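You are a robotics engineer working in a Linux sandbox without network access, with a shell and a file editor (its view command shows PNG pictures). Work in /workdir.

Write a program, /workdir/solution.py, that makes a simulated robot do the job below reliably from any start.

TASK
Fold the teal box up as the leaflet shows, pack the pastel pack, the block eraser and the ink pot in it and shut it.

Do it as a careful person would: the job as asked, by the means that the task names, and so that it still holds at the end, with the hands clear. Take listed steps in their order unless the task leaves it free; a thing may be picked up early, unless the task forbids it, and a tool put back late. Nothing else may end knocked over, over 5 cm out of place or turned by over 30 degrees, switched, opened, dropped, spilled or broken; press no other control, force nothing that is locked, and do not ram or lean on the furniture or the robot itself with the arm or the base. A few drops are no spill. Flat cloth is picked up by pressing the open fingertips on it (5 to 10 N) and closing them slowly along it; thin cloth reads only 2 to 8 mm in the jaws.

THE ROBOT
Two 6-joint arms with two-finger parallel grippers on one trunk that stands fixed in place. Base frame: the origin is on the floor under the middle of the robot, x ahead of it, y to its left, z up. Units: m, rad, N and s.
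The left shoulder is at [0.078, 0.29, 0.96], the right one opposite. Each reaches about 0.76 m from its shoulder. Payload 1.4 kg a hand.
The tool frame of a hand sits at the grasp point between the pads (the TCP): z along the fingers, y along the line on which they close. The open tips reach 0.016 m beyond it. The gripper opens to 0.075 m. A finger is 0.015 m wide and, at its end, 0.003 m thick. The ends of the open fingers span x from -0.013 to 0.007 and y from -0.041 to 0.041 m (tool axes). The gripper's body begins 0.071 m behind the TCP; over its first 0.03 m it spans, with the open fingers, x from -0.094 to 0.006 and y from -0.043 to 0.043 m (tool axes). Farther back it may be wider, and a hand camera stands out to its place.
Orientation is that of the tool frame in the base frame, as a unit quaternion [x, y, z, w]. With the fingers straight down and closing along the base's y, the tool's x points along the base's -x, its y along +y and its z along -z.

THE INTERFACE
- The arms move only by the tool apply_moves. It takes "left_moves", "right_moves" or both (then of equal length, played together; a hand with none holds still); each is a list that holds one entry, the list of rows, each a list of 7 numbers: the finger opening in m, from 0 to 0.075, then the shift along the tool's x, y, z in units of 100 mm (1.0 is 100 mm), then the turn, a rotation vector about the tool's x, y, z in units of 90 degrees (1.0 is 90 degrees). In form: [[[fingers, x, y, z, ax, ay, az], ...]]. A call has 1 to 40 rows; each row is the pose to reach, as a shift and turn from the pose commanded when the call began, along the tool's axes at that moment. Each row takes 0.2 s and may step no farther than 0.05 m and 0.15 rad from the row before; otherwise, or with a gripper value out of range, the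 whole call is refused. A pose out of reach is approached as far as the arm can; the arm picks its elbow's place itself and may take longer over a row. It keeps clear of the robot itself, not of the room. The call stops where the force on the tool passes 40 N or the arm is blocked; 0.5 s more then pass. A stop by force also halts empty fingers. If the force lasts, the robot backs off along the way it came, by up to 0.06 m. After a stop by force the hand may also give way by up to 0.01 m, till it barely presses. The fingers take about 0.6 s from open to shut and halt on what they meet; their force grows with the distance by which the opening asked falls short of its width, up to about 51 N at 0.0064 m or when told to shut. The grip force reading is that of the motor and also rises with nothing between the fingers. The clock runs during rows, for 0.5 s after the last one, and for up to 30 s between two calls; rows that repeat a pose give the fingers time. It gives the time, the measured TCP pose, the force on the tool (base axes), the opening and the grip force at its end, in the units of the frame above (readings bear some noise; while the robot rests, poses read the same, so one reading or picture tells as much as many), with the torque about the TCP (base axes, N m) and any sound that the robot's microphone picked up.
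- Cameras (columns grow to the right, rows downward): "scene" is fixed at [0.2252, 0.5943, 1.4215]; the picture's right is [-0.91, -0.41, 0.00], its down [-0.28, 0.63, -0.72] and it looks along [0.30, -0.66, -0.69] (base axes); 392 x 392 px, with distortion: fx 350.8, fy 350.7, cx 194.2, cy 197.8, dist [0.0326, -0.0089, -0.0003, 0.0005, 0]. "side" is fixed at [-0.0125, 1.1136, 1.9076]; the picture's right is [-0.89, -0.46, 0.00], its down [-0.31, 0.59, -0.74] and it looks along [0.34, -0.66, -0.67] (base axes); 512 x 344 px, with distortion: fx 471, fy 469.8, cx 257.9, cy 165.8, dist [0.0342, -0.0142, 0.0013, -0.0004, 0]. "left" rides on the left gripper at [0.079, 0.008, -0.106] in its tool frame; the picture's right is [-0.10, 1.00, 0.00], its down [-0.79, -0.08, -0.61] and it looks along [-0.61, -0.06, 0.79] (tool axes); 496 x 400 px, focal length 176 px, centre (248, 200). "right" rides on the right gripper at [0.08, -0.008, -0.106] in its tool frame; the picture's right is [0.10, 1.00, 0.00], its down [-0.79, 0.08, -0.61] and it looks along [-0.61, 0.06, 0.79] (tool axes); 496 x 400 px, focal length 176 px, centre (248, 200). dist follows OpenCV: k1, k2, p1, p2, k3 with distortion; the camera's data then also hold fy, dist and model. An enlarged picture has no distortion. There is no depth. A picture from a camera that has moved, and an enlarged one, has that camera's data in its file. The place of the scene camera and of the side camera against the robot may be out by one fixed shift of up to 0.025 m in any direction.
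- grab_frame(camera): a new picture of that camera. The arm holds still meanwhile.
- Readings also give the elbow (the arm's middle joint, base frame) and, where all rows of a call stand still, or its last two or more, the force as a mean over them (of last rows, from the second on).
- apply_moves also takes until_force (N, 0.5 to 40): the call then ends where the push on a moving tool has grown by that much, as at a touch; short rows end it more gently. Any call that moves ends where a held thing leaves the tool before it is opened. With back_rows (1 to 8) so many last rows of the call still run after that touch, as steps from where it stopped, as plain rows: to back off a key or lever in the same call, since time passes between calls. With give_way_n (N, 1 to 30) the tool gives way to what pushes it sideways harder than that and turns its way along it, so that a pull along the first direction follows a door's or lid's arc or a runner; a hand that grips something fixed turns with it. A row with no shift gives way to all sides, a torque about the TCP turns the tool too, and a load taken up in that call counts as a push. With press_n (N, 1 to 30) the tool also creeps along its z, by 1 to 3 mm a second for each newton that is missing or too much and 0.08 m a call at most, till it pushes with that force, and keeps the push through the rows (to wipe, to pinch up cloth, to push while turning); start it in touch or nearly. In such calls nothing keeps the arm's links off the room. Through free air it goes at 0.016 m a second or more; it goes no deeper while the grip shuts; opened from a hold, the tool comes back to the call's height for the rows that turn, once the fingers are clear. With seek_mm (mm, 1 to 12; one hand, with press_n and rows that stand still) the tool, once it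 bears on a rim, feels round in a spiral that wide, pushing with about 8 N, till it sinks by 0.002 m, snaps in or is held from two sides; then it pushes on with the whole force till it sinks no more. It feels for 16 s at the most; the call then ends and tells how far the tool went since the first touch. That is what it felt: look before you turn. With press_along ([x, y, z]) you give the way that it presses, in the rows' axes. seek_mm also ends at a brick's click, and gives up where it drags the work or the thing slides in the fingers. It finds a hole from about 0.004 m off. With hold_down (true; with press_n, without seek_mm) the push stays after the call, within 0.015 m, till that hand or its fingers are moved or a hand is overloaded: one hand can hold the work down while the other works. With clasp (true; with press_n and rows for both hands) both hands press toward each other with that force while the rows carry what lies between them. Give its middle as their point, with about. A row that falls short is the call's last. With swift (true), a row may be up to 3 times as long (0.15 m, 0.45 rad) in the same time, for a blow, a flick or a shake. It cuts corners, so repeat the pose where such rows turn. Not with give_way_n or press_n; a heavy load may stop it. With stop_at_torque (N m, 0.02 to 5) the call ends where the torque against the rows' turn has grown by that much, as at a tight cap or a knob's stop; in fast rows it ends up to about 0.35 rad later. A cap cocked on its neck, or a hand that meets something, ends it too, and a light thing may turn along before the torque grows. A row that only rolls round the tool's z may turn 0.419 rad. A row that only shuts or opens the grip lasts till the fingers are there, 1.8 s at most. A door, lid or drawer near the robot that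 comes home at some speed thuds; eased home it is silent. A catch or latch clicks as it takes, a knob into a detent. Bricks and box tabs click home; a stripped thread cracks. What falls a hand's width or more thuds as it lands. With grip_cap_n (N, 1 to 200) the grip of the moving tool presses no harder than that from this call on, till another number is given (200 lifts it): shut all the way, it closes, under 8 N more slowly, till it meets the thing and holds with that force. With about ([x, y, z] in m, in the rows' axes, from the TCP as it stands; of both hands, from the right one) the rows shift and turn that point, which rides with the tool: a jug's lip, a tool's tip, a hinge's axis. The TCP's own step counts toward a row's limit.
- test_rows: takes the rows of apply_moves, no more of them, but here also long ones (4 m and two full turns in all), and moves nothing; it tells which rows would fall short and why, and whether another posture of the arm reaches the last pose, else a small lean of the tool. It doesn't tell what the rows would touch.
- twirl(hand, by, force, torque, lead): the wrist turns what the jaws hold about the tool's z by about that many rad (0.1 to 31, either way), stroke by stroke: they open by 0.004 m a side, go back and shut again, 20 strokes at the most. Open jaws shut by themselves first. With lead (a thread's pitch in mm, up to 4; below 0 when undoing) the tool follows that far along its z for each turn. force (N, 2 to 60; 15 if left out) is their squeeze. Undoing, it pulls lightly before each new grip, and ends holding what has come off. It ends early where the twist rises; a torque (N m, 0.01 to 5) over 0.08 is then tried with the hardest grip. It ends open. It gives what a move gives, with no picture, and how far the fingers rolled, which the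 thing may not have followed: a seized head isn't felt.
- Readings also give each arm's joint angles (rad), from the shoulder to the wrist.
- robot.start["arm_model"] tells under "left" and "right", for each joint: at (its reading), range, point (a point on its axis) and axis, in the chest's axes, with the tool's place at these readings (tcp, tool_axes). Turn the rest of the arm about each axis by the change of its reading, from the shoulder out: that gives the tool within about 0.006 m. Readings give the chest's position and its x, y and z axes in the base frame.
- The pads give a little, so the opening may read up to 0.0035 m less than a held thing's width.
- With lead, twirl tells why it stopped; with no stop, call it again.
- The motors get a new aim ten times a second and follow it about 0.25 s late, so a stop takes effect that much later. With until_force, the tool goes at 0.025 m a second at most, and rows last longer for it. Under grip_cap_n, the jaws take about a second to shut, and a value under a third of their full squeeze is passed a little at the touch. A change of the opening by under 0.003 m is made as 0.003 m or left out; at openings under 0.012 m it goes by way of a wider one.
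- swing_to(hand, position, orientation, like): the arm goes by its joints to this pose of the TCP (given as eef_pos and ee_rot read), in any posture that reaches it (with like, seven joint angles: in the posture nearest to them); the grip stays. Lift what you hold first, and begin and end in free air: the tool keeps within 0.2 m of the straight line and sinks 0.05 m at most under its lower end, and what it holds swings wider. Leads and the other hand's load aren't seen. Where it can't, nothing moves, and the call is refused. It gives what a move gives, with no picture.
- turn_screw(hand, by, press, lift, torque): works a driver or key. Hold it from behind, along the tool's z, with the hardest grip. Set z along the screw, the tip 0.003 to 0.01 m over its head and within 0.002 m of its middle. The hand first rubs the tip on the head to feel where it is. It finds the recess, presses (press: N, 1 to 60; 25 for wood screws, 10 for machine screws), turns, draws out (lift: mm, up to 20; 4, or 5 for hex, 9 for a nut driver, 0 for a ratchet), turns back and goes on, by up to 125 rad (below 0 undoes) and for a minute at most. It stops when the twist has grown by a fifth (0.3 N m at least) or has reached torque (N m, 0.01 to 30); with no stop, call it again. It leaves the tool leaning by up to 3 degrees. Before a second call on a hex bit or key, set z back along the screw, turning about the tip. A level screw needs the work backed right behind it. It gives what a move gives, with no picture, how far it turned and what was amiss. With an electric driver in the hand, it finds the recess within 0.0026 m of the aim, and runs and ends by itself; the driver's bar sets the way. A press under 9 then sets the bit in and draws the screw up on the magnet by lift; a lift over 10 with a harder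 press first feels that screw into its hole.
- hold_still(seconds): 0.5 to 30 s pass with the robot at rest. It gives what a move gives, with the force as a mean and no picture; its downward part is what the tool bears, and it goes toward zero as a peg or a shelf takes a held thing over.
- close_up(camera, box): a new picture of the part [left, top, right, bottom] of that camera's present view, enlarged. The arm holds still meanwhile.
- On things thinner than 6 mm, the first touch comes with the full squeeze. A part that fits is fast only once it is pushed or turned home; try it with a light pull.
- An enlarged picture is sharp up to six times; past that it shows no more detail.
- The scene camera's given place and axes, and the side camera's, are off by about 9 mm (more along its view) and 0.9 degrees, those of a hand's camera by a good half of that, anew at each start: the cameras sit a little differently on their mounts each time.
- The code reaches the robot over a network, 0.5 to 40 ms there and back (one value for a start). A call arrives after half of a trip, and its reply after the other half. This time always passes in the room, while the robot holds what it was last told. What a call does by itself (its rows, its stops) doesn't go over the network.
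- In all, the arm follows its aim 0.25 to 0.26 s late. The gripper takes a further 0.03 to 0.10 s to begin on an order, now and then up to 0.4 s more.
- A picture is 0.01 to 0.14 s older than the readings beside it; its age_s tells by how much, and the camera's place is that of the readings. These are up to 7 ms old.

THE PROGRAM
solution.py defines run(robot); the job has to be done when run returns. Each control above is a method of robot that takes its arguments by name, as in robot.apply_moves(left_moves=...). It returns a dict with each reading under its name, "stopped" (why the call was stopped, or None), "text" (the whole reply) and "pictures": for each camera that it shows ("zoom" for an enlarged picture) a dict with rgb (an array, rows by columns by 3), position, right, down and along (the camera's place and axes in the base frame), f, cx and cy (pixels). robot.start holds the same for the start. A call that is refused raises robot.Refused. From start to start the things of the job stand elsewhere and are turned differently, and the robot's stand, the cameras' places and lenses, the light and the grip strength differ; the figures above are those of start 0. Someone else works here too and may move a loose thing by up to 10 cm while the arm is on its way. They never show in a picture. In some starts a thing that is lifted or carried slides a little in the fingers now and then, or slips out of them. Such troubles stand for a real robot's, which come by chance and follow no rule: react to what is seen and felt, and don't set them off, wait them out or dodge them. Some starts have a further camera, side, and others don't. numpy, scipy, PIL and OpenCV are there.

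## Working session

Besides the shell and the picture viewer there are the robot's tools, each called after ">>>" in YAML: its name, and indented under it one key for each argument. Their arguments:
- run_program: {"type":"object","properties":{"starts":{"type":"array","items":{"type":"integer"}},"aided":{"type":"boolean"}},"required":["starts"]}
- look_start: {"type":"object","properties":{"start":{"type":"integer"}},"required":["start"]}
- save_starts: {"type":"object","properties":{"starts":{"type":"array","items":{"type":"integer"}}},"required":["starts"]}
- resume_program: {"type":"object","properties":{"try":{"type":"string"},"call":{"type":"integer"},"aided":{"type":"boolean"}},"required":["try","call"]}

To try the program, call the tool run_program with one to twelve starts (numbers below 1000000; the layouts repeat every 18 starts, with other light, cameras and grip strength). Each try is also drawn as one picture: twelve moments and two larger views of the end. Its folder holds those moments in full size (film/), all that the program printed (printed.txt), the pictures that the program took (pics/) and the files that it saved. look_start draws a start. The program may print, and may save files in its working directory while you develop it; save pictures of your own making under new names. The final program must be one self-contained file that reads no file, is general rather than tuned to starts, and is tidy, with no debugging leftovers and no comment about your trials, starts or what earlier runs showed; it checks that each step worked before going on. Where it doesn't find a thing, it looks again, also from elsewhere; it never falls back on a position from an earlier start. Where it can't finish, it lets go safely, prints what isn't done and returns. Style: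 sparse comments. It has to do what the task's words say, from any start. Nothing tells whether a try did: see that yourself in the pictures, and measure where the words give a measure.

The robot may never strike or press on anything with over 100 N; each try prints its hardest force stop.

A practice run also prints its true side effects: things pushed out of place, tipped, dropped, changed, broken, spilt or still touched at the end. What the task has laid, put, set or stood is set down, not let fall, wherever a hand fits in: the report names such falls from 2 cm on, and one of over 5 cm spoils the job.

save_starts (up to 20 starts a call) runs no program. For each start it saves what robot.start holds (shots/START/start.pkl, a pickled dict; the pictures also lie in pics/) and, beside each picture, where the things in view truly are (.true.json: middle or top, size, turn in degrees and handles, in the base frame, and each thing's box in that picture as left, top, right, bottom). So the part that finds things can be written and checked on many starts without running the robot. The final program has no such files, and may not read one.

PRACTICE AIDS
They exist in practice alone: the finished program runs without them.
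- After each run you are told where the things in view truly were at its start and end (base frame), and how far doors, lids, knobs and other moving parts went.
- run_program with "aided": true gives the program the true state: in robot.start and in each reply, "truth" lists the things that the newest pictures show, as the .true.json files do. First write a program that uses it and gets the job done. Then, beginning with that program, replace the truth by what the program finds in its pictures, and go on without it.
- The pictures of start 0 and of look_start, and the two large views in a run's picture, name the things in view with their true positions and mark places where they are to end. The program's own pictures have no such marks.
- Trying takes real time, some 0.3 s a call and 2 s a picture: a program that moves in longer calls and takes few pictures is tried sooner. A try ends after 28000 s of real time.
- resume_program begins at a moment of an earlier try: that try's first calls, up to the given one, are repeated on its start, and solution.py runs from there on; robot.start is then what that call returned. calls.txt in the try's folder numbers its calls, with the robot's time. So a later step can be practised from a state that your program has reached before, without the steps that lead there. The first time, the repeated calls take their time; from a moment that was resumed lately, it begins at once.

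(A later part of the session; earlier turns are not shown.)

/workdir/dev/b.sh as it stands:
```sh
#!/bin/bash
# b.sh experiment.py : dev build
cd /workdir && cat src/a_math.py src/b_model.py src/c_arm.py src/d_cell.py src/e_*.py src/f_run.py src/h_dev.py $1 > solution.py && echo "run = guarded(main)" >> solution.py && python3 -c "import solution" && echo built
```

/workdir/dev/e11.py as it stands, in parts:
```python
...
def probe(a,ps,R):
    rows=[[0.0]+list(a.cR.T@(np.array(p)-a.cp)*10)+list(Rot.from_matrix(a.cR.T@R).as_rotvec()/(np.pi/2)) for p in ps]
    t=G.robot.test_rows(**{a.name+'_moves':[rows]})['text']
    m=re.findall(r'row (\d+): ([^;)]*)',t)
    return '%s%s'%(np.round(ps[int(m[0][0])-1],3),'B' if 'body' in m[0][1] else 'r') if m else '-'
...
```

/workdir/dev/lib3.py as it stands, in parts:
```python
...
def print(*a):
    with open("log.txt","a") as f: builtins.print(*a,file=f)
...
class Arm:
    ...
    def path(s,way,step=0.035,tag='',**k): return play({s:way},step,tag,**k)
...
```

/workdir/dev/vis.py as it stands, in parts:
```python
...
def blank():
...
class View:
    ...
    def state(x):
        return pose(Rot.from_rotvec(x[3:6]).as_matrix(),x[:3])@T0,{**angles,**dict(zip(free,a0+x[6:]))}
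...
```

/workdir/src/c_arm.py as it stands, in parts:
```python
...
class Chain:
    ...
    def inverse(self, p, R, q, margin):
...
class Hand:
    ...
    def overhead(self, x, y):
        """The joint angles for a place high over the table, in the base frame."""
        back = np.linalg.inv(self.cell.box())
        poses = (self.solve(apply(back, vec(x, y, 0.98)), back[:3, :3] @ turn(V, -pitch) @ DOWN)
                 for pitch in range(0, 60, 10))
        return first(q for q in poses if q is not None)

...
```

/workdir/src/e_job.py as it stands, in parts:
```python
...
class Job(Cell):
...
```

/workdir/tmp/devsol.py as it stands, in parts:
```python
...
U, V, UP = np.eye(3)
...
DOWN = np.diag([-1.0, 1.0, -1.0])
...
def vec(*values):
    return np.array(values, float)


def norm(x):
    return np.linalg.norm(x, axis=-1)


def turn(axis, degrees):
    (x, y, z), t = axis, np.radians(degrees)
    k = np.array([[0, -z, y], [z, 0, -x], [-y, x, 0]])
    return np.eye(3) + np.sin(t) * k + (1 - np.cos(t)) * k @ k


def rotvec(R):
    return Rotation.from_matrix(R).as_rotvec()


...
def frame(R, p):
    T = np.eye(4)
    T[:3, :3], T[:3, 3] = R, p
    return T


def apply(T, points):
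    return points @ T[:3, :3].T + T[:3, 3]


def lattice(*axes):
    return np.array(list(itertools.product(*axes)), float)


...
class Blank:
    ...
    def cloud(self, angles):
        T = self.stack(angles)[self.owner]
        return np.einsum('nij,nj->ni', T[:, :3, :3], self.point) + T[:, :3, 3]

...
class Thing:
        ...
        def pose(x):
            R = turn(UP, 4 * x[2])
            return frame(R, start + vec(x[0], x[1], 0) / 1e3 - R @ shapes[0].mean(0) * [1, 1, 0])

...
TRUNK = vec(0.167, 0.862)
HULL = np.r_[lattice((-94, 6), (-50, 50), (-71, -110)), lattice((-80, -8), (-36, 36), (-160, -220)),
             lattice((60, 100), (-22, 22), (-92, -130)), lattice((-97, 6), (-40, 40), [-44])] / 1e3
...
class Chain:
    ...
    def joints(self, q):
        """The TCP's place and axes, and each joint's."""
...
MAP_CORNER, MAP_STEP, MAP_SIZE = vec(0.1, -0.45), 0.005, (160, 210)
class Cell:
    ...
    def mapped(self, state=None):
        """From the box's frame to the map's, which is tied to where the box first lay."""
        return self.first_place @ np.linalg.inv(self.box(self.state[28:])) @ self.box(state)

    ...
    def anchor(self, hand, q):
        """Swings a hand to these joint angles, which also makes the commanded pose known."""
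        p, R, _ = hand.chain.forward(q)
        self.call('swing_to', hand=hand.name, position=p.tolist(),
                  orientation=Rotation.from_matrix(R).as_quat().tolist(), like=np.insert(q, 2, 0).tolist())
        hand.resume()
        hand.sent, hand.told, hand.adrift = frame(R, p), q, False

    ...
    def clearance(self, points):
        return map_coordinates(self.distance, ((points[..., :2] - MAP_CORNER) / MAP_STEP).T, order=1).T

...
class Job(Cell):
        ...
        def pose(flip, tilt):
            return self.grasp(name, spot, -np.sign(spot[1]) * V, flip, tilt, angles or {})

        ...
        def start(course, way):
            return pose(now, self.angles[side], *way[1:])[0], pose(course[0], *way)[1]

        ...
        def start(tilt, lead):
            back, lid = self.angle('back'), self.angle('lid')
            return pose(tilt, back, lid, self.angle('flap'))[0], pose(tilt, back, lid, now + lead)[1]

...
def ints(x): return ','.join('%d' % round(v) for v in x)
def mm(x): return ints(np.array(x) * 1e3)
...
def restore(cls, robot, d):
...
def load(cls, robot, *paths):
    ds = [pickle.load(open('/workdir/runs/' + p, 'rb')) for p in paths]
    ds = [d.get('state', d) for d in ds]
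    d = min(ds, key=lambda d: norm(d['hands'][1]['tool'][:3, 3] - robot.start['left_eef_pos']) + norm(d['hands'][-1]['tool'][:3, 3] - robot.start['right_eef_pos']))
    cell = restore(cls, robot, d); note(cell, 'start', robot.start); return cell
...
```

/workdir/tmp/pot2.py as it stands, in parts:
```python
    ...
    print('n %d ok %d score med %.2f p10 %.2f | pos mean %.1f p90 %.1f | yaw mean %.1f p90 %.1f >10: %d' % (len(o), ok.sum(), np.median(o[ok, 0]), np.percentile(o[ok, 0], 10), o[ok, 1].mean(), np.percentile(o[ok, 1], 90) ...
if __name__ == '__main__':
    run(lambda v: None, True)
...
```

```bash
cd /workdir && cp solution.py tmp/devsol.py && cp tmp/final_080.py solution.py && cat > tmp/k5.py <<'E'
import sys, pickle, glob, os; sys.path.insert(0, '/workdir/tmp')
import devsol as S
from devsol import *
S.say = lambda *a: None; S.log = lambda *a: None
for f in '081_start192/look_262', '081_start192/look_321', '081_start192/look_339', '081_start192/look_388', '081_start192/look_396', '081_start156/look_278':
    d = pickle.load(open('/workdir/runs/%s.pkl' % f, 'rb'))
    j = restore(Job, None, d['state']); h = j.hands[1]
    p, R, pts, ax = h.chain.joints(h.told)
    print(f, 'gap', h.gap, 'tcp', mm(p), 'axes x', R[:, 0], 'y', R[:, 1], 'z', R[:, 2], 'q', h.told)
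    H = p + HULL @ R.T; b = (H[:, ::2] - TRUNK).max(1); i = np.argsort(b)[:2]
    print('   nearest', [(mm(HULL[k]), mm(H[k])) for k in i], 'joints', [mm(x) for x in pts[2:]])
E
python3 tmp/k5.py; python3 - <<'E'
import pickle,numpy as np
s=pickle.load(open('/workdir/shots/12/start.pkl','rb')); print(s['chest position']); 
for k in (0,6,1,2,3): print(pickle.load(open(f'/workdir/shots/{k}/start.pkl','rb'))['chest position'])
E
ls -d runs/060* runs/017*; head -c 1500 runs/060*/log.txt; tail -n 25 runs/060*/solution.py | cut -c1-260
```

```text
081_start192/look_262 gap 0.06 tcp 202,126,822 axes x [-0.02   0.964 -0.266] y [ 0.987 -0.022 -0.156] z [-0.157 -0.266 -0.951] q [ 0.794  0.071  2.417  0.569  1.268 -0.765]
   nearest [('6,-40,-44', '170,144,868'), ('100,-22,-92', '193,247,886')] joints ['87,272,1223', '225,132,1065', '257,100,995', '224,118,958']
081_start192/look_321 gap 0.06 tcp 208,160,822 axes x [-0.015  0.96  -0.28 ] y [ 0.997 -0.006 -0.075] z [-0.074 -0.28  -0.957] q [ 0.699 -0.065  2.545  0.533  1.306 -0.85 ]
   nearest [('6,-40,-44', '171,179,866'), ('100,-22,-92', '191,282,884')] joints ['62,298,1224', '213,171,1067', '251,140,999', '218,155,960']
081_start192/look_339 gap 0.06 tcp 204,169,825 axes x [-0.031  0.958 -0.284] y [ 0.99  -0.01  -0.142] z [-0.139 -0.285 -0.948] q [ 0.641 -0.051  2.523  0.608  1.254 -0.91 ]
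   nearest [('6,-40,-44', '170,188,871'), ('100,-22,-92', '192,291,887')] joints ['65,296,1224', '225,177,1069', '260,151,998', '224,164,962']
081_start192/look_388 gap 0.06 tcp 218,177,819 axes x [-0.044  0.955 -0.294] y [ 0.981 -0.014 -0.191] z [-0.187 -0.297 -0.936] q [ 0.545  0.043  2.468  0.637  1.212 -1.012]
   nearest [('6,-40,-44', '187,196,866'), ('6,-50,-71', '182,204,893')] joints ['87,284,1224', '252,184,1061', '285,164,987', '245,174,954']
081_start192/look_396 gap 0.0 tcp 197,184,842 axes x [-0.08   0.962 -0.262] y [ 0.955 -0.001 -0.297] z [-0.286 -0.274 -0.918] q [ 0.539  0.002  2.416  0.836  1.179 -1.013]
   nearest [('6,-40,-44', '171,202,893'), ('100,-22,-92', '194,306,907')] joints ['78,289,1224', '255,183,1080', '282,167,1002', '238,178,974']
081_start156/look_278 gap 0.06 tcp 209,127,829 axes x [-0.019  0.954 -0.3  ] y [ 0.993 -0.018 -0.12 ] z [-0.119 -0.3   -0.947] q [ 0.771  0.02   2.434  0.558  1.268 -0.779]
   nearest [('6,-40,-44', '175,147,873'), ('100,-22,-92', '196,251,888')] joints ['78,283,1224', '223,142,1073', '258,108,1004', '226,125,966']
[0.0, -0.0002, 0.96]
[-0.0001, 0.0, 0.9602]
[-0.0002, -0.0, 0.9599]
[-0.0002, 0.0002, 0.96]
[0.0001, 0.0001, 0.9599]
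[-0.0001, 0.0, 0.9599]
runs/017_start11
runs/017_start16
runs/017_start4
runs/017_start7
runs/017_start8
runs/017_start9
runs/060_start12
every row is in reach
every row is in reach
down -0.2 257B 187B 169B 169B 169B 142
down -0.1 257B 169B 169B 169B 167B 142
down 0 257B 169B 169B 169B 169B 142
down 0.08 257B 169B 169B 169B 169B 300j
yaw90 -0.2 224B 224B 224B 222B 207B 142
yaw90 -0.1 224B 224B 224B 222B 207B 142
yaw90 0 224B 224B 224B 222B 207B 142
yaw90 0.08 224B 224B 224B 222B 207B 300j
yaw140 -0.2 275B 275B 275B 260B 210B 142
yaw140 -0.1 275B 275B 275B 260B 210B 142
yaw140 0 275B 275B 275B 260B 210B 142
yaw140 0.08 275B 275B 275B 257B 210B 142
    j.anchor(j.hands[1], j.hands[1].overhead(0.28, 0.45))
    j.anchor(h, h.overhead(0.3, -0.1))
    def ok(p, R):
        rows = []
        for P, A in ((vec(0.3, p[1], p[2]), R), (p, R)):
            T = np.linalg.inv(h.sent) @ frame(A, P)
            rows.append([0.04, *(T[:3, 3] * 10).tolist(), *(rotvec(T[:3, :3]) * 2 / np.pi).tolist()])
        t = robot.test_rows(right_moves=[rows])['text']
        return t
    log(ok(vec(0.2, 0, 0.8), DOWN)[:600])
    log(ok(vec(0.29, 0, 0.8), DOWN)[:600])
    for name, R in (('down', DOWN), ('yaw90', turn(UP, 90) @ DOWN), ('yaw140', turn(UP, 140) @ DOWN)):
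        for y in (-0.2, -0.1, 0, 0.08):
            out = []
            for z in (0.745, 0.765, 0.785, 0.81, 0.85, 0.95):
                lo, hi, why = 0.14, 0.3, ''
                for _ in range(6):
                    x = (lo + hi) / 2
                    t = ok(vec(x, y, z), R)
                    bad = 'short' in t and 'no row' not in t.lower()
                    if bad: lo, why = x, 'B' if 'body' in t else 'j'
                    else: hi = x
                out.append('%d%s' % (hi * 1e3, why))
            log(name, y, *out)
run = guarded(main)
```

```bash
cd /workdir && cat > tmp/k6.py <<'E'
import sys, pickle, glob, os, json; sys.path.insert(0, '/workdir/tmp')
import devsol as S
from devsol import *
S.say = lambda *a: None; S.log = lambda *a: None
for s in range(18):
    T = {}
    for f in glob.glob(f'/workdir/shots/{s}/**/*.true.json', recursive=True):
        d = json.load(open(f)); d = d if isinstance(d, list) else d.get('things', d)
        for t in d: T[t['name']] = t
    print(s, [(n, mm(t['centre']), mm(t['size']), t['yaw']) for n, t in T.items() if 'leaf' in n and 'centre' in t])
ims = []
for r in '081_start192', '081_start156', '079_start138':
    j = restore(Job, None, pickle.load(open('/workdir/runs/%s/state_06.pkl' % r, 'rb')))
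    im = np.repeat(np.clip(j.distance * 2500 + 60, 0, 255).astype('u1')[..., None] * (j.distance > 0)[..., None], 3, 2).astype('u1')
    im = cv2.resize(im, None, fx=2, fy=2, interpolation=cv2.INTER_NEAREST)
    for p in apply(j.mapped(), j.blank.cloud(j.angles)): cv2.circle(im, tuple((((p[:2] - MAP_CORNER) / MAP_STEP) * 2)[::-1].astype(int).tolist()), 0, (0, 0, 255))
    for t in j.things:
        if t.pose is not None: cv2.circle(im, tuple((((t.pose[:2, 3] - MAP_CORNER) / MAP_STEP) * 2)[::-1].astype(int).tolist()), 6, (255, 0, 0), -1)
    ims.append(im[::-1, ::-1]); print(r, 'edge', j.edge, 'state', mm(j.state[:2]), 'clear', j.clearance(apply(j.mapped(), j.blank.cloud(j.angles))).min(), 'far', apply(j.mapped(), j.blank.cloud(j.angles))[:, 0].max())
cv2.imwrite('/workdir/tmp/v.png', np.hstack(ims))
E
python3 tmp/k6.py; for d in runs/07[389]_start*; do n=${d##*start}; echo -n "L$((n%18)):$(grep -h -E 'clamp r' $d/log.txt >/dev/null 2>&1 && awk '/box [0-9]/{match($0,/box [0-9.]+/); b=substr($0,RSTART+4,5)} /plan front/{print b; exit}' $d/log.txt) "; done
```

```text
0 []
1 []
2 []
3 []
4 []
5 []
6 []
7 []
8 []
9 []
10 []
11 []
12 []
13 []
14 []
15 []
16 []
17 []
081_start192 edge 0.15500000000000003 state 319,59 clear 0.014270947 far 0.5807290522662865
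081_start156 edge 0.15500000000000003 state 323,70 clear 0.010479739 far 0.5845202612776682
079_start138 edge 0.15500000000000003 state 320,112 clear 0.014294068 far 0.583235059917071
L0: L1: L2: L3: L4: L5: L6: L7: L8: L9: L10: L11: L12:0.334 L13:0.357 L14:0.386 L15:0.368 L16:0.374 L17:0.368 L0:0.376 L1:0.388 L2:0.382 L3:0.380 L4:0.419 L5:0.378 L6:0.387 L7:0.377 L8:0.374 L9:0.400 L10:0.372 L11:0.376 L12:0.331 L13:0.373 L14:0.390 L15:0.371 L16:0.368 L17:0.368 
```

View /workdir/tmp/v.png

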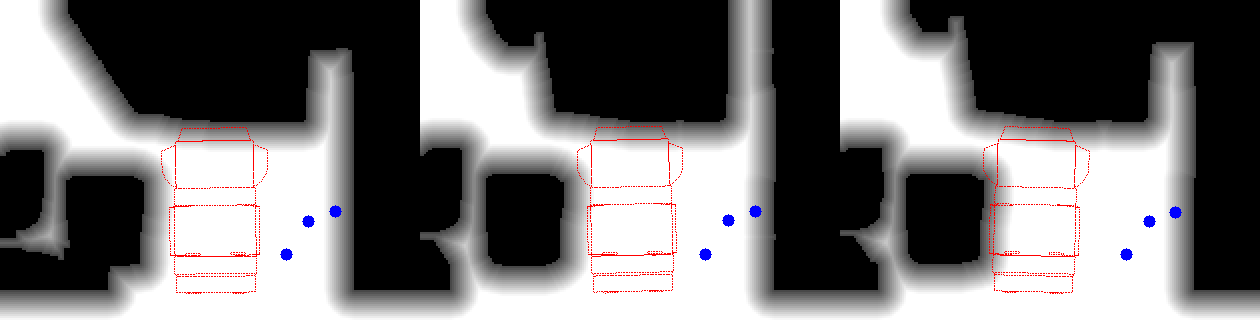

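```bash
cd /workdir && cat > dev/x12.py <<'E'
def main(robot):
    j = Job(robot); h = j.hands[1]
    rng = np.random.default_rng(int(abs(robot.start['left_eef_pos'][0] * 1e4 + robot.start['right_eef_pos'][1] * 1e7)) % 100000)
    j.anchor(j.hands[-1], j.hands[-1].overhead(0.28, -0.45))
    j.anchor(h, h.overhead(0.33, 0.17))
    def ask(p, R, gap):
        rows = []
        for P in (vec(0.33, p[1], p[2]), p):
            T = np.linalg.inv(h.sent) @ frame(R, P)
            rows.append([gap, *(T[:3, 3] * 10).tolist(), *(rotvec(T[:3, :3]) * 2 / np.pi).tolist()])
        return robot.test_rows(left_moves=[rows])['text']
    out = []
    for real in (0.003, 0.04, 0.075):
        robot.apply_moves(left_moves=[[[real, 0, 0, 0, 0, 0, 0]] * 6])
        for n in range(16):
            R = turn(V, rng.uniform(-30, 25)) @ turn(U, rng.uniform(-25, 25)) @ turn(UP, rng.uniform(-150, 70)) @ DOWN
            y, z, gap = rng.uniform(0.08, 0.2), rng.uniform(0.765, 0.855), real if n % 4 else 0.078 - real
            if h.chain.inverse(vec(0.33, y, z), R, h.q, 0.02) is None: continue
            first_text = ask(vec(0.13, y, z), R, gap)
            lo, hi, why = 0.14, 0.3, ''
            for _ in range(7):
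                x = (lo + hi) / 2
                t = ask(vec(x, y, z), R, gap)
                if 'every row is in reach' in t: hi = x
                else: lo, why = x, t
            out.append(dict(real=real, gap=gap, R=R, p=vec((lo + hi) / 2, y, z), why=why, first=first_text))
            pickle.dump(out, open('probe.pkl', 'wb'))
E
dev/b.sh dev/x12.py
```

```text
built
```

>>> run_program:
  starts: [12,13,14,15,16]
  aided: true

```text
start 12: the program ran to its end; ended at 20 s after 389 calls; force stops 0; side effects: none; picture: runs/082_start12/film.png
truly, at the start (base frame, m): teal box middle [0.433, 0.058, 0.742], turned 87.0 degrees; pastel pack middle [0.268, -0.112, 0.748], turned 77.0 degrees; teal box inside top [0.432, 0.058, 0.743], turned 87.0 degrees; block eraser middle [0.353, -0.169, 0.748], turned 7.0 degrees; ink pot middle [0.378, -0.236, 0.755], turned 95.0 degrees; teal box lid middle [0.267, 0.068, 0.742], turned to 0.1 degrees (shut 90.0, open 0.0); teal box lid flap middle [0.191, 0.073, 0.742], turned to -0.0 degrees (shut 90.0, open 0.0); teal box back wall middle [0.348, 0.063, 0.742], turned to -0.0 degrees (shut 90.0, open 0.0); teal box left lid wing middle [0.258, -0.045, 0.742], turned to 0.0 degrees (shut 90.0, open 0.0); teal box right lid wing middle [0.272, 0.181, 0.742], turned to 0.0 degrees (shut 90.0, open 0.0); teal box left back ear middle [0.341, -0.06, 0.742], turned to 0.0 degrees (shut 90.0, open 0.0); teal box right back ear middle [0.356, 0.186, 0.742], turned to 0.0 degrees (shut 90.0, open 0.0); teal box left side middle [0.426, -0.065, 0.742], turned to -0.0 degrees (shut 90.0, open 0.0); teal box right side middle [0.441, 0.181, 0.742], turned to -0.0 degrees (shut 90.0, open 0.0);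 teal box front wall middle [0.519, 0.053, 0.742], turned to -0.1 degrees (shut 90.0, open 0.0); folded red t-shirt middle [0.345, 0.32, 0.771], turned -89.0 degrees
truly, at the end (base frame, m): teal box middle [0.433, 0.058, 0.742], turned 87.0 degrees; pastel pack middle [0.268, -0.112, 0.748], turned 77.0 degrees; teal box inside top [0.432, 0.058, 0.743], turned 87.0 degrees; block eraser middle [0.353, -0.169, 0.748], turned 7.0 degrees; ink pot middle [0.378, -0.236, 0.755], turned 95.0 degrees; teal box right back ear middle [0.356, 0.186, 0.742], turned to 0.0 degrees (shut 90.0, open 0.0); teal box right lid wing middle [0.272, 0.181, 0.742], turned to 0.0 degrees (shut 90.0, open 0.0); folded red t-shirt middle [0.345, 0.32, 0.771], turned -89.0 degrees; teal box back wall middle [0.348, 0.063, 0.742], turned to -0.0 degrees (shut 90.0, open 0.0); teal box right side middle [0.441, 0.181, 0.742], turned to -0.0 degrees (shut 90.0, open 0.0); teal box lid middle [0.267, 0.068, 0.742], turned to 0.1 degrees (shut 90.0, open 0.0); folded red t-shirt middle [0.355, 0.324, 0.75], turned -91.0 degrees; teal box lid flap middle [0.191, 0.073, 0.742], turned to -0.0 degrees (shut 90.0, open 0.0); teal box right front ear middle [0.529, 0.175, 0.742], turned to -0.0 degrees (shut 90.0, open 0.0); teal box front wall middle [0.519, 0.053, 0.742], turned to -0.1 degrees (shut 90.0, open 0.0); teal box left lid wing middle [0.258, -0.045, 0.742], turned to 0.0 degrees (shut 90.0, open 0.0)
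truly, parts that move: teal box lid turns from 90 (shut) to 0 (open) degrees: 0.1 at the start, 0.1 to 0.1 on the way, 0.1 at the end; teal box lid flap turns from 90 (shut) to 0 (open) degrees: -0 at the start, -0 to -0 on the way, -0 at the end; teal box back wall turns from 90 (shut) to 0 (open) degrees: -0 at the start, -0 to -0 on the way, -0 at the end; teal box left lid wing turns from 90 (shut) to 0 (open) degrees: 0 at the start, 0 to 0 on the way, 0 at the end; teal box right lid wing turns from 90 (shut) to 0 (open) degrees: 0 at the start, 0 to 0 on the way, 0 at the end; teal box left back ear turns from 90 (shut) to 0 (open) degrees: 0 at the start, 0 to 0 on the way, 0 at the end; teal box right back ear turns from 90 (shut) to 0 (open) degrees: 0 at the start, 0 to 0 on the way, 0 at the end; teal box left side turns from 90 (shut) to 0 (open) degrees: -0 at the start, -0 to -0 on the way, -0 at the end

start 13: the program ran to its end; ended at 12 s after 389 calls; force stops 0; side effects: none; picture: runs/082_start13/film.png
truly, at the start (base frame, m): teal box middle [0.392, 0.167, 0.742], turned -108.0 degrees; pastel pack middle [0.302, -0.051, 0.748], turned 155.0 degrees; teal box inside top [0.394, 0.166, 0.743], turned -108.0 degrees; block eraser middle [0.578, -0.058, 0.748], turned -28.0 degrees; ink pot middle [0.397, -0.092, 0.755], turned 95.0 degrees; teal box front wall middle [0.311, 0.193, 0.742], turned to -0.1 degrees (shut 90.0, open 0.0); teal box wall top middle [0.287, 0.201, 0.742], turned to 0.0 degrees (shut 90.0, open 0.0); teal box inner wall middle [0.264, 0.209, 0.742], turned to 0.0 degrees (shut 90.0, open 0.0); teal box left front ear middle [0.347, 0.311, 0.742], turned to -0.0 degrees (shut 90.0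, open 0.0); teal box left side middle [0.431, 0.284, 0.742], turned to -0.0 degrees (shut 90.0, open 0.0); teal box right front ear middle [0.27, 0.077, 0.742], turned to -0.0 degrees (shut 90.0, open 0.0); teal box back wall middle [0.474, 0.14, 0.742], turned to -0.0 degrees (shut 90.0, open 0.0); teal box right side middle [0.354, 0.05, 0.742], turned to -0.0 degrees (shut 90.0, open 0.0); teal box left back ear middle [0.511, 0.257, 0.742], turned to 0.0 degrees (shut 90.0, open 0.0); folded red t-shirt middle [0.395, 0.42, 0.771], turned -89.0 degrees; teal box right back ear middle [0.435, 0.023, 0.742], turned to 0.0 degrees (shut 90.0, open 0.0)
truly, at the end (base frame, m): teal box middle [0.392, 0.167, 0.742], turned -108.0 degrees; pastel pack middle [0.302, -0.051, 0.748], turned 155.0 degrees; teal box inside top [0.394, 0.166, 0.743], turned -108.0 degrees; block eraser middle [0.578, -0.058, 0.748], turned -28.0 degrees; ink pot middle [0.397, -0.092, 0.755], turned 95.0 degrees; teal box front wall middle [0.311, 0.193, 0.742], turned to -0.1 degrees (shut 90.0, open 0.0); teal box wall top middle [0.287, 0.201, 0.742], turned to 0.0 degrees (shut 90.0, open 0.0); teal box inner wall middle [0.264, 0.209, 0.742], turned to 0.0 degrees (shut 90.0, open 0.0); teal box right front ear middle [0.27, 0.077, 0.742], turned to -0.0 degrees (shut 90.0, open 0.0); teal box right side middle [0.354, 0.05, 0.742], turned to -0.0 degrees (shut 90.0, open 0.0); teal box left front ear middle [0.347, 0.311, 0.742], turned to -0.0 degrees (shut 90.0, open 0.0); teal box back wall middle [0.474, 0.14, 0.742], turned to -0.0 degrees (shut 90.0, open 0.0); teal box left side middle [0.431, 0.284, 0.742], turned to -0.0 degrees (shut 90.0, open 0.0); teal box right back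 ear middle [0.435, 0.023, 0.742], turned to 0.0 degrees (shut 90.0, open 0.0); teal box left back ear middle [0.511, 0.257, 0.742], turned to 0.0 degrees (shut 90.0, open 0.0); folded red t-shirt middle [0.395, 0.42, 0.771], turned -89.0 degrees
truly, parts that move: teal box front wall turns from 90 (shut) to 0 (open) degrees: -0.1 at the start, -0.1 to -0.1 on the way, -0.1 at the end; teal box wall top turns from 90 (shut) to 0 (open) degrees: 0 at the start, 0 to 0 on the way, 0 at the end; teal box inner wall turns from 90 (shut) to 0 (open) degrees: 0 at the start, 0 to 0 on the way, 0 at the end; teal box left front ear turns from 90 (shut) to 0 (open) degrees: -0 at the start, -0 to -0 on the way, -0 at the end; teal box left side turns from 90 (shut) to 0 (open) degrees: -0 at the start, -0 to -0 on the way, -0 at the end; teal box right front ear turns from 90 (shut) to 0 (open) degrees: -0 at the start, -0 to -0 on the way, -0 at the end; teal box back wall turns from 90 (shut) to 0 (open) degrees: -0 at the start, -0 to -0 on the way, -0 at the end; teal box right side turns from 90 (shut) to 0 (open) degrees: -0 at the start, -0 to -0 on the way, -0 at the end

start 14: the program ran to its end; ended at 10 s after 389 calls; force stops 0; side effects: none; picture: runs/082_start14/film.png
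truly, at the start (base frame, m): teal box middle [0.446, 0.194, 0.741], turned -60.0 degrees; pastel pack middle [0.291, 0.002, 0.748], turned 13.0 degrees; teal box inside top [0.448, 0.195, 0.743], turned -60.0 degrees; block eraser middle [0.358, -0.025, 0.748], turned 165.0 degrees; ink pot middle [0.472, -0.02, 0.755], turned 28.0 degrees; teal box left front ear middle [0.309, 0.257, 0.741], turned to -0.0 degrees (shut 90.0, open 0.0); teal box front wall middle [0.372, 0.152, 0.741], turned to -0.0 degrees (shut 90.0, open 0.0); teal box wall top middle [0.35, 0.139, 0.741], turned to -0.0 degrees (shut 90.0, open 0.0); teal box inner wall middle [0.329, 0.127, 0.741], turned to 0.0 degrees (shut 90.0, open 0.0); teal box left side middle [0.385, 0.301, 0.741], turned to 0.0 degrees (shut 90.0, open 0.0); teal box right front ear middle [0.431, 0.044, 0.741], turned to -0.0 degrees (shut 90.0, open 0.0); teal box left back ear middle [0.459, 0.343, 0.741], turned to 0.0 degrees (shut 90.0, open 0.0); teal box back wall middle [0.521, 0.237, 0.741], turned to -0.0 degrees (shut 90.0, open 0.0); teal box right side middle [0.507, 0.087, 0.741], turned to 0.0 degrees (shut 90.0, open 0.0); teal box left lid wing middle [0.537, 0.376, 0.741], turned to 0.0 degrees (shut 90.0, open 0.0); teal box right back ear middle [0.581, 0.13, 0.741], turned to 0.0 degrees (shut 90.0, open 0.0)
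truly, at the end (base frame, m): teal box middle [0.446, 0.194, 0.741], turned -60.0 degrees; pastel pack middle [0.291, 0.002, 0.748], turned 13.0 degrees; teal box inside top [0.448, 0.195, 0.743], turned -60.0 degrees; block eraser middle [0.358, -0.025, 0.748], turned 165.0 degrees; ink pot middle [0.472, -0.02, 0.755], turned 28.0 degrees; teal box wall top middle [0.35, 0.139, 0.741], turned to -0.0 degrees (shut 90.0, open 0.0); teal box inner wall middle [0.329, 0.127, 0.741], turned to 0.0 degrees (shut 90.0, open 0.0); teal box front wall middle [0.372, 0.152, 0.741], turned to -0.0 degrees (shut 90.0, open 0.0); teal box left front ear middle [0.309, 0.257, 0.741], turned to -0.0 degrees (shut 90.0, open 0.0); teal box left side middle [0.385, 0.301, 0.741], turned to 0.0 degrees (shut 90.0, open 0.0); teal box right front ear middle [0.431, 0.044, 0.741], turned to -0.0 degrees (shut 90.0, open 0.0); teal box right side middle [0.507, 0.087, 0.741], turned to 0.0 degrees (shut 90.0, open 0.0); teal box back wall middle [0.521, 0.237, 0.741], turned to -0.0 degrees (shut 90.0, open 0.0); teal box left back ear middle [0.459, 0.343, 0.741], turned to 0.0 degrees (shut 90.0, open 0.0); teal box right back ear middle [0.581, 0.13, 0.741], turned to 0.0 degrees (shut 90.0, open 0.0); teal box lid middle [0.59, 0.277, 0.741], turned to -0.0 degrees (shut 90.0, open 0.0)
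truly, parts that move: teal box left front ear turns from 90 (shut) to 0 (open) degrees: -0 at the start, -0 to -0 on the way, -0 at the end; teal box front wall turns from 90 (shut) to 0 (open) degrees: -0 at the start, -0 to -0 on the way, -0 at the end; teal box wall top turns from 90 (shut) to 0 (open) degrees: -0 at the start, -0 to -0 on the way, -0 at the end; teal box inner wall turns from 90 (shut) to 0 (open) degrees: 0 at the start, 0 to 0 on the way, 0 at the end; teal box left side turns from 90 (shut) to 0 (open) degrees: 0 at the start, 0 to 0 on the way, 0 at the end; teal box right front ear turns from 90 (shut) to 0 (open) degrees: -0 at the start, -0 to -0 on the way, -0 at the end; teal box left back ear turns from 90 (shut) to 0 (open) degrees: 0 at the start, 0 to 0 on the way, 0 at the end; teal box back wall turns from 90 (shut) to 0 (open) degrees: -0 at the start, -0 to -0 on the way, -0 at the end

start 15: the program ran to its end; ended at 10 s after 381 calls; force stops 0; side effects: none; picture: runs/082_start15/film.png
truly, at the start (base frame, m): teal box middle [0.399, 0.13, 0.741], turned -80.0 degrees; pastel pack middle [0.305, -0.082, 0.748], turned -77.0 degrees; teal box inside top [0.401, 0.13, 0.743], turned -80.0 degrees; block eraser middle [0.453, -0.114, 0.748], turned 121.0 degrees; ink pot middle [0.527, -0.081, 0.755], turned 158.0 degrees; teal box front wall middle [0.315, 0.114, 0.741], turned to -0.0 degrees (shut 90.0, open 0.0); teal box wall top middle [0.29, 0.11, 0.741], turned to -0.0 degrees (shut 90.0, open 0.0); teal box inner wall middle [0.266, 0.105, 0.741], turned to 0.0 degrees (shut 90.0, open 0.0); teal box left front ear middle [0.29, 0.235, 0.741], turned to -0.0 degrees (shut 90.0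, open 0.0); teal box right front ear middle [0.335, -0.007, 0.741], turned to -0.0 degrees (shut 90.0, open 0.0); teal box left side middle [0.377, 0.251, 0.741], turned to 0.0 degrees (shut 90.0, open 0.0); teal box right side middle [0.421, 0.009, 0.741], turned to 0.0 degrees (shut 90.0, open 0.0); teal box back wall middle [0.483, 0.145, 0.741], turned to -0.0 degrees (shut 90.0, open 0.0); teal box left back ear middle [0.461, 0.266, 0.741], turned to 0.0 degrees (shut 90.0, open 0.0); teal box right back ear middle [0.505, 0.024, 0.741], turned to 0.0 degrees (shut 90.0, open 0.0); teal box lid middle [0.562, 0.16, 0.741], turned to -0.0 degrees (shut 90.0, open 0.0)
truly, at the end (base frame, m): teal box middle [0.399, 0.13, 0.741], turned -80.0 degrees; pastel pack middle [0.305, -0.082, 0.748], turned -77.0 degrees; teal box inside top [0.401, 0.13, 0.743], turned -80.0 degrees; block eraser middle [0.453, -0.114, 0.748], turned 121.0 degrees; ink pot middle [0.527, -0.081, 0.755], turned 158.0 degrees; teal box front wall middle [0.315, 0.114, 0.741], turned to -0.0 degrees (shut 90.0, open 0.0); teal box wall top middle [0.29, 0.11, 0.741], turned to -0.0 degrees (shut 90.0, open 0.0); teal box left front ear middle [0.29, 0.235, 0.741], turned to -0.0 degrees (shut 90.0, open 0.0); teal box inner wall middle [0.266, 0.105, 0.741], turned to 0.0 degrees (shut 90.0, open 0.0); teal box left side middle [0.377, 0.251, 0.741], turned to 0.0 degrees (shut 90.0, open 0.0); teal box back wall middle [0.483, 0.145, 0.741], turned to -0.0 degrees (shut 90.0, open 0.0); teal box left back ear middle [0.461, 0.266, 0.741], turned to 0.0 degrees (shut 90.0, open 0.0); teal box right front ear middle [0.335, -0.007, 0.741], turned to -0.0 degrees (shut 90.0, open 0.0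); teal box right side middle [0.421, 0.009, 0.741], turned to 0.0 degrees (shut 90.0, open 0.0); teal box right back ear middle [0.505, 0.024, 0.741], turned to 0.0 degrees (shut 90.0, open 0.0); folded red t-shirt middle [0.395, 0.42, 0.771], turned -89.0 degrees
truly, parts that move: teal box front wall turns from 90 (shut) to 0 (open) degrees: -0 at the start, -0 to -0 on the way, -0 at the end; teal box wall top turns from 90 (shut) to 0 (open) degrees: -0 at the start, -0 to -0 on the way, -0 at the end; teal box inner wall turns from 90 (shut) to 0 (open) degrees: 0 at the start, 0 to 0 on the way, 0 at the end; teal box left front ear turns from 90 (shut) to 0 (open) degrees: -0 at the start, -0 to -0 on the way, -0 at the end; teal box right front ear turns from 90 (shut) to 0 (open) degrees: -0 at the start, -0 to -0 on the way, -0 at the end; teal box left side turns from 90 (shut) to 0 (open) degrees: 0 at the start, 0 to 0 on the way, 0 at the end; teal box right side turns from 90 (shut) to 0 (open) degrees: 0 at the start, 0 to 0 on the way, 0 at the end; teal box back wall turns from 90 (shut) to 0 (open) degrees: -0 at the start, -0 to -0 on the way, -0 at the end

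start 16: the program ran to its end; ended at 9 s after 389 calls; force stops 0; side effects: none; picture: runs/082_start16/film.png
truly, at the start (base frame, m): teal box middle [0.284, 0.128, 0.741], turned -83.0 degrees; pastel pack middle [0.255, -0.095, 0.748], turned -92.0 degrees; teal box inside top [0.285, 0.128, 0.743], turned -83.0 degrees; block eraser middle [0.361, -0.113, 0.748], turned 58.0 degrees; ink pot middle [0.473, -0.073, 0.755], turned -172.0 degrees; teal box back wall middle [0.369, 0.138, 0.741], turned to -0.0 degrees (shut 90.0, open 0.0); teal box left back ear middle [0.354, 0.26, 0.741], turned to 0.0 degrees (shut 90.0, open 0.0); teal box lid middle [0.449, 0.147, 0.741], turned to -0.0 degrees (shut 90.0, open 0.0); teal box left side middle [0.27, 0.25, 0.741], turned to 0.0 degrees (shut 90.0, open 0.0); teal box left lid wing middle [0.439, 0.259, 0.741], turned to 0.0 degrees (shut 90.0, open 0.0); teal box right front ear middle [0.21, -0.005, 0.741], turned to -0.0 degrees (shut 90.0, open 0.0); teal box front wall middle [0.198, 0.118, 0.741], turned to -0.0 degrees (shut 90.0, open 0.0); teal box right side middle [0.298, 0.005, 0.741], turned to 0.0 degrees (shut 90.0, open 0.0); teal box right back ear middle [0.382, 0.015, 0.741], turned to 0.0 degrees (shut 90.0, open 0.0); teal box lid flap middle [0.524, 0.155, 0.741], turned to 0.0 degrees (shut 90.0, open 0.0); teal box left front ear middle [0.182, 0.24, 0.741], turned to -0.0 degrees (shut 90.0, open 0.0)
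truly, at the end (base frame, m): teal box middle [0.284, 0.128, 0.741], turned -83.0 degrees; pastel pack middle [0.255, -0.095, 0.748], turned -92.0 degrees; teal box inside top [0.285, 0.128, 0.743], turned -83.0 degrees; block eraser middle [0.361, -0.113, 0.748], turned 58.0 degrees; ink pot middle [0.473, -0.073, 0.755], turned -172.0 degrees; teal box back wall middle [0.369, 0.138, 0.741], turned to -0.0 degrees (shut 90.0, open 0.0); teal box left back ear middle [0.354, 0.26, 0.741], turned to 0.0 degrees (shut 90.0, open 0.0); teal box left side middle [0.27, 0.25, 0.741], turned to 0.0 degrees (shut 90.0, open 0.0); teal box lid middle [0.449, 0.147, 0.741], turned to -0.0 degrees (shut 90.0, open 0.0); teal box left lid wing middle [0.439, 0.259, 0.741], turned to 0.0 degrees (shut 90.0, open 0.0); teal box front wall middle [0.198, 0.118, 0.741], turned to -0.0 degrees (shut 90.0, open 0.0); teal box left front ear middle [0.182, 0.24, 0.741], turned to -0.0 degrees (shut 90.0, open 0.0); teal box right back ear middle [0.382, 0.015, 0.741], turned to 0.0 degrees (shut 90.0, open 0.0); teal box wall top middle [0.174, 0.115, 0.741], turned to -0.0 degrees (shut 90.0, open 0.0); teal box right side middle [0.298, 0.005, 0.741], turned to 0.0 degrees (shut 90.0, open 0.0); teal box inner wall middle [0.149, 0.112, 0.741], turned to -0.0 degrees (shut 90.0, open 0.0)
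truly, parts that move: teal box back wall turns from 90 (shut) to 0 (open) degrees: -0 at the start, -0 to -0 on the way, -0 at the end; teal box left back ear turns from 90 (shut) to 0 (open) degrees: 0 at the start, 0 to 0 on the way, 0 at the end; teal box lid turns from 90 (shut) to 0 (open) degrees: -0 at the start, -0 to -0 on the way, -0 at the end; teal box left side turns from 90 (shut) to 0 (open) degrees: 0 at the start, 0 to 0 on the way, 0 at the end; teal box left lid wing turns from 90 (shut) to 0 (open) degrees: 0 at the start, 0 to 0 on the way, 0 at the end; teal box right front ear turns from 90 (shut) to 0 (open) degrees: -0 at the start, -0 to -0 on the way, -0 at the end; teal box front wall turns from 90 (shut) to 0 (open) degrees: -0 at the start, -0 to -0 on the way, -0 at the end; teal box right side turns from 90 (shut) to 0 (open) degrees: 0 at the start, 0 to 0 on the way, 0 at the end
```

```bash
cd /workdir && cp tmp/final_080.py solution.py && cat > tmp/k7.py <<'E'
import sys, pickle, glob, re; sys.path.insert(0, '/workdir/tmp')
from devsol import *
P = [d for f in sorted(glob.glob('/workdir/runs/082_start*/probe.pkl')) for d in pickle.load(open(f, 'rb'))]
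B = [d for d in P if 'body' in d['why']]
def limit(points, d, trunk=(0.162, 0.858)):
    H = points @ d['R'].T
    low = H[:, 2] + d['p'][2] < trunk[1]
    return trunk[0] - H[low, 0].min() if low.any() else 0.14
if __name__ == '__main__':
    print(len(P), len(B), B[0]['first'][:300])
    print(set(re.sub(r'[\d.]+', '', d['why'])[:90] for d in P))
    for real in 0.003, 0.04, 0.075:
        for same in True, False:
            e = np.array([d['p'][0] - limit(HULL, d) for d in B if d['real'] == real and (d['gap'] == real) == same]) * 1e3
            print(real, same, len(e), np.percentile(e, (0, 10, 50, 90, 100)).round())
E
python3 tmp/k7.py
```

```text
239 237 left hand would fall short: row 2 (row 2: the arm would meet the robot's body; short by 0.144 m and 0.0 rad; no clear posture reaches the last pose from here)
{"left hand would fall short: row  (row : the arm would meet the robot's body; short by  m a", 'left hand would fall short: row  (row : joint  at its end ( is at the shoulder); short by '}
0.003 True 59 [-63. -15.  -3.  55. 115.]
0.003 False 20 [-100.  -21.   -5.   42.   56.]
0.04 True 59 [-102.  -20.    7.   67.  115.]
0.04 False 19 [-92. -24.   5.  57. 112.]
0.075 True 60 [-74.  -6.  12.  77. 141.]
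0.075 False 20 [-70. -14.  15.  64.  68.]
```

```bash
cd /workdir && cat > tmp/k8.py <<'E'
from k7 import *
from scipy.optimize import least_squares
def depth(points, d, trunk=(0.162, 0.858), m=0.0):
    H = (points @ d['R'].T + d['p'])[:, ::2] - trunk + m
    v = norm(H.clip(0)) + H.max(1).clip(max=0) - m
    return v.min(), points[v.argmin()]
def edges(a, b, n=7): return np.linspace(a, b, n).reshape(-1, 3)
if __name__ == '__main__':
    for real in 0.003, 0.04, 0.075:
        for same in True, False:
            e = np.array([depth(HULL, d)[0] for d in B if d['real'] == real and (d['gap'] == real) == same]) * 1e3
            print(real, same, len(e), np.percentile(e, (0, 10, 50, 90, 100)).round())
    def model(t, gap):
        g = gap * 500
        def ring(x0, x1, y0, y1, z): return np.array([(x0, y0, z), (x0, -y0, z), (x1, y1, z), (x1, -y1, z)])
        tip = ring(t[0], t[1], g + t[2], g + t[2], 16)
        mid = ring(t[3], t[4], g + t[5], g + t[6], t[7])
        base = ring(t[8], t[9], g + t[10], g + t[11], t[12])
        b0, b1 = ring(t[13], t[14], t[15], t[15], t[16]), ring(t[13], t[14], t[15], t[15], t[16] - 30)
        c0, c1 = ring(t[17], t[18], t[19], t[19], t[20]), ring(t[17], t[21], t[19], t[19], t[20] - 35)
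        c0[2:, 2] += t[22]
        parts = [edges(tip, mid), edges(mid, base), edges(b0, b1), edges(c0, c1)] + [edges(r[[0, 1, 0, 2]], r[[2, 3, 1, 3]]) for r in (b0, c0, base)]
        return np.vstack(parts) / 1e3
    t0 = np.array([-13, 7, 3, -50, 7, 3, 15, -30, -94, 7, 5, 24, -60, -94, 6, 45, -71, 60, 100, 22, -92, 100, 0, 162, 858, 5.])
    for mode in 'real', 'gap', 'max', 'open':
        G = lambda d: {'real': d['real'], 'gap': d['gap'], 'max': max(d['real'], d['gap']), 'open': 0.075}[mode]
        def res(t): return np.r_[[depth(model(t, G(d)), d, t[-3:-1] / 1e3, abs(t[-1]) / 1e3)[0] * 1e3 for d in B], (t - t0) / 15]
        r = least_squares(res, t0, loss='soft_l1', diff_step=None, x_scale=5, max_nfev=40)
        print(mode, np.percentile(r.fun[:len(B)], (0, 2, 10, 50, 90, 98, 100)).round(1), ints(r.x))
E
cd tmp && time python3 k8.py
```

```text
0.003 True 59 [-18. -11.  -2.  29.  46.]
0.003 False 20 [-14. -10.  -4.  23.  33.]
0.04 True 59 [-20.  -7.   3.  26.  44.]
0.04 False 19 [-9. -7.  1. 18. 22.]
0.075 True 60 [-16.  -3.  10.  25.  42.]
0.075 False 20 [-13.  -7.  14.  29.  40.]
real [-16.4  -6.1  -2.5  -0.1   1.9   5.9  20. ] -12,6,1,-52,6,13,14,-31,-97,5,25,25,-60,-90,2,37,-65,60,91,16,-100,91,-6,162,859,0
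gap [-23.5 -18.9  -5.1   0.    4.9  20.1  27.7] -12,6,1,-52,8,17,16,-33,-99,5,25,26,-57,-90,-3,44,-59,60,92,16,-99,90,-3,162,856,0
max [-23.3 -17.5  -3.6  -0.    2.2   4.8  18.3] -4,7,1,-54,7,18,17,-37,-93,6,27,26,-61,-85,-1,40,-63,60,92,18,-98,90,-8,161,859,0
open [-27.3 -20.1 -13.6  -0.3   7.3  16.1  21.2] -13,6,-7,-50,10,4,14,-31,-97,5,8,26,-57,-95,6,48,-71,60,97,20,-95,98,-4,159,851,0
real	1m22.875s
user	1m23.027s
sys	0m0.044s
```

```bash
cd /workdir/tmp && cat > k9.py <<'E'
from k8 import *
def model(gap, n=9):
    z = np.linspace(16, -60, n)
    half, blade = gap * 500 + np.interp(z, (-60, -31, 16), (25, 14, 2)), np.interp(z, (-60, -31, 16), (-97, -52, -12))
    F = [(x, s * y, h) for b, y, h in zip(blade, half, z) for x in (b, 6) for s in (1, -1)]
    return np.r_[F, lattice((-92, 4), (-38, 38), (-68, -95)), lattice((60, 92), (-17, 17), (-100, -115, -130))] / 1e3
for n in 9, 6:
  out = [(depth(model(d['real'], n), d, (0.162, 0.859)), d) for d in B]
  print(np.percentile([o[0][0] * 1e3 for o in out], (0, 2, 10, 50, 90, 98, 100)).round(1))
for (v, pt), d in sorted(out, key=lambda o: o[0][0]):
    if abs(v) > 0.005: print('%.0f' % (v * 1e3), mm(pt), 'real', d['real'], 'gap %.3f' % d['gap'], 'p', mm(d['p']), '-x in tool', (-d['R'][0]).round(2), 'down', (-d['R'][2]).round(2))
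E
python3 k9.py
```

```text
[-16.4  -6.4  -3.3   0.    2.8   5.6  20.8]
[-16.4  -6.4  -3.5   0.1   3.4   6.5  20.5]
-16 6,-40,16 real 0.075 gap 0.075 p 159,166,768 -x in tool [ 0.91 -0.05  0.41] down [-0.41 -0.25  0.88]
-13 92,-17,-100 real 0.003 gap 0.003 p 239,149,775 -x in tool [ 0.33 -0.81 -0.48] down [ 0.08 -0.48  0.87]
-7 6,-40,16 real 0.075 gap 0.075 p 182,125,781 -x in tool [ 0.84 -0.43  0.34] down [-0.42 -0.11  0.9 ]
-7 -92,-38,-95 real 0.003 gap 0.075 p 283,158,803 -x in tool [-0.74 -0.52 -0.43] down [-0.26 -0.36  0.9 ]
-6 92,17,-100 real 0.075 gap 0.075 p 221,155,789 -x in tool [ 0.79  0.51 -0.33] down [0.31 0.13 0.94]
-6 6,-40,16 real 0.075 gap 0.075 p 177,161,774 -x in tool [ 0.9  -0.26  0.35] down [-0.25  0.34  0.9 ]
-6 6,40,16 real 0.075 gap 0.075 p 176,171,783 -x in tool [0.93 0.26 0.25] down [-0.26  0.02  0.96]
-5 4,-38,-95 real 0.003 gap 0.003 p 234,121,772 -x in tool [ 0.15 -0.87 -0.46] down [-0.08 -0.48  0.88]
-5 -92,-38,-95 real 0.003 gap 0.003 p 282,102,801 -x in tool [-0.74 -0.54 -0.4 ] down [-0.11 -0.49  0.87]
-5 92,17,-100 real 0.04 gap 0.040 p 234,85,778 -x in tool [ 0.74  0.59 -0.31] down [0.13 0.32 0.94]
-5 92,-17,-100 real 0.04 gap 0.040 p 192,85,809 -x in tool [ 0.9   0.12 -0.42] down [ 0.44 -0.18  0.88]
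-5 92,-17,-130 real 0.075 gap 0.003 p 299,196,767 -x in tool [ 0.86 -0.23 -0.46] down [ 0.4  -0.24  0.88]
5 92,17,-130 real 0.04 gap 0.040 p 273,137,799 -x in tool [ 0.46  0.79 -0.41] down [0.48 0.16 0.86]
5 6,-11,-14 real 0.003 gap 0.003 p 184,182,853 -x in tool [ 0.15 -0.89 -0.44] down [ 0.44 -0.34  0.83]
5 92,17,-130 real 0.003 gap 0.003 p 299,124,788 -x in tool [ 0.9   0.2  -0.39] down [ 0.43 -0.3   0.85]
6 -97,-62,-60 real 0.075 gap 0.075 p 263,186,802 -x in tool [-0.4  -0.9  -0.18] down [ 0.29 -0.31  0.91]
6 -97,-26,-60 real 0.003 gap 0.003 p 223,175,799 -x in tool [-0.32 -0.94 -0.16] down [ 0.14 -0.21  0.97]
7 92,17,-115 real 0.04 gap 0.040 p 261,135,798 -x in tool [ 0.5   0.82 -0.27] down [ 0.49 -0.01  0.87]
8 -97,-62,-60 real 0.075 gap 0.075 p 261,111,803 -x in tool [-0.74 -0.66  0.09] down [-0.08  0.22  0.97]
11 6,-11,-14 real 0.003 gap 0.003 p 187,185,843 -x in tool [ 0.59 -0.8  -0.1 ] down [0.29 0.1  0.95]
19 6,-21,-45 real 0.003 gap 0.003 p 212,180,829 -x in tool [ 0.84 -0.34 -0.44] down [ 0.42 -0.13  0.9 ]
21 6,-15,-30 real 0.003 gap 0.075 p 196,177,834 -x in tool [ 0.82 -0.57 -0.01] down [0.21 0.28 0.94]
```

```bash
cd /workdir && awk '/^MARK 04/{f=1} /^MARK 06/{f=0} f' runs/081_start156/log.txt | cut -c1-200; cd runs/081_start156 && ls fit_21* fit_22* && python3 -c "
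import cv2,numpy as np,glob
fs=sorted(glob.glob('fit_21*.jpg'))[-1:]+sorted(glob.glob('fit_22*.jpg')+glob.glob('fit_23*.jpg'))[:1]
cv2.imwrite('/workdir/tmp/v.png',np.hstack([cv2.resize(cv2.imread(f),(620,500)) for f in fs])); print(fs)"
```

```text
MARK 04 165 t301 {'RBE': 87, 'RS': 78, 'LS': 80, 'RFE': 85, 'LFE': -1}
berth 315,60 0.0 gain 0.116
169 look l 202 0.86 | 
178 carried l@-14,45,10 e-2,-6,-2 f0,-3,-11 g2 | box 0.322 0.055 2 t0 MOVED shirt 3,-30,-5 LBE 2
180 look l 179 0.84 RS 81(78) | 
184 look r 180 0.90 | 
185 hold r@-15,-48,-2 e-5,-3,-5 f0,-1,-18 g0 | 
plan left back ear 0,125 (80, -1, -12)
188 look l 140 0.93 | 
191 rolled l@44,77,29 e0,-5,2 f1,0,-1 g4 | LBE 119 LS 79
195 look l 314 0.81 | LBE 64
plan left back ear 105,150 (80, 1, 0)
198 look l 162 0.88 | 
200 rolled l@35,84,28 e6,-3,1 f0,1,0 g5 | box 0.327 0.057 -1 t0 LBE 143 LS 76
204 look l 199 0.84 LBE 88(85) | LBE 85 LS 74
MARK 05 204 t379 {'RBE': 86, 'LBE': 85, 'RS': 78, 'LS': 74, 'RFE': 85, 'LFE': -1}
plan left front ear 0,75 (80, -1, 0)
208 look l 128 0.85 LBE 88(85) | 
211 rolled l@-71,69,30 e-1,-1,0 f0,0,0 g4 | LS 80 LFE 71
215 look l 233 0.81 LBE 88(85) | LFE 37
plan left front ear 77,150 (80, 1, 0)
220 look l 238 0.84 | 
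   >> 221 stopped in row 4 (left hand): the force on the tool passed its limit at 40 N (the readings are from after the stop); the commanded pose is now the measured one
221 !! fold in the left front ear: a move was cut short  | LS 78 LFE 34
229 look l 319 0.74 RBE 82(86) LBE 82(85) | LFE 33
berth 323,70 0.0 gain 0.018
233 look l 206 0.85 RBE 84(86) | 
237 carried l@2,123,25 e0,-1,-1 f0,1,1 g2 | box 0.330 0.070 1 t0 LS 77
239 look l 211 0.88 | 
243 look r 183 0.85 | 
244 hold r@-15,-48,-2 e-5,-3,-5 f0,-1,-18 g0 | 
plan left front ear 73,150 (80, 1, 0)
247 look l 232 0.82 | 
251 rolled l@-38,88,24 e-3,-3,-1 f1,0,0 g5 | LS 80 LFE 145
255 look l 259 0.82 LFE 88(86) | LS 78 LFE 86
fit_215.jpg
fit_220.jpg
fit_229.jpg
['fit_215.jpg', 'fit_220.jpg']
```

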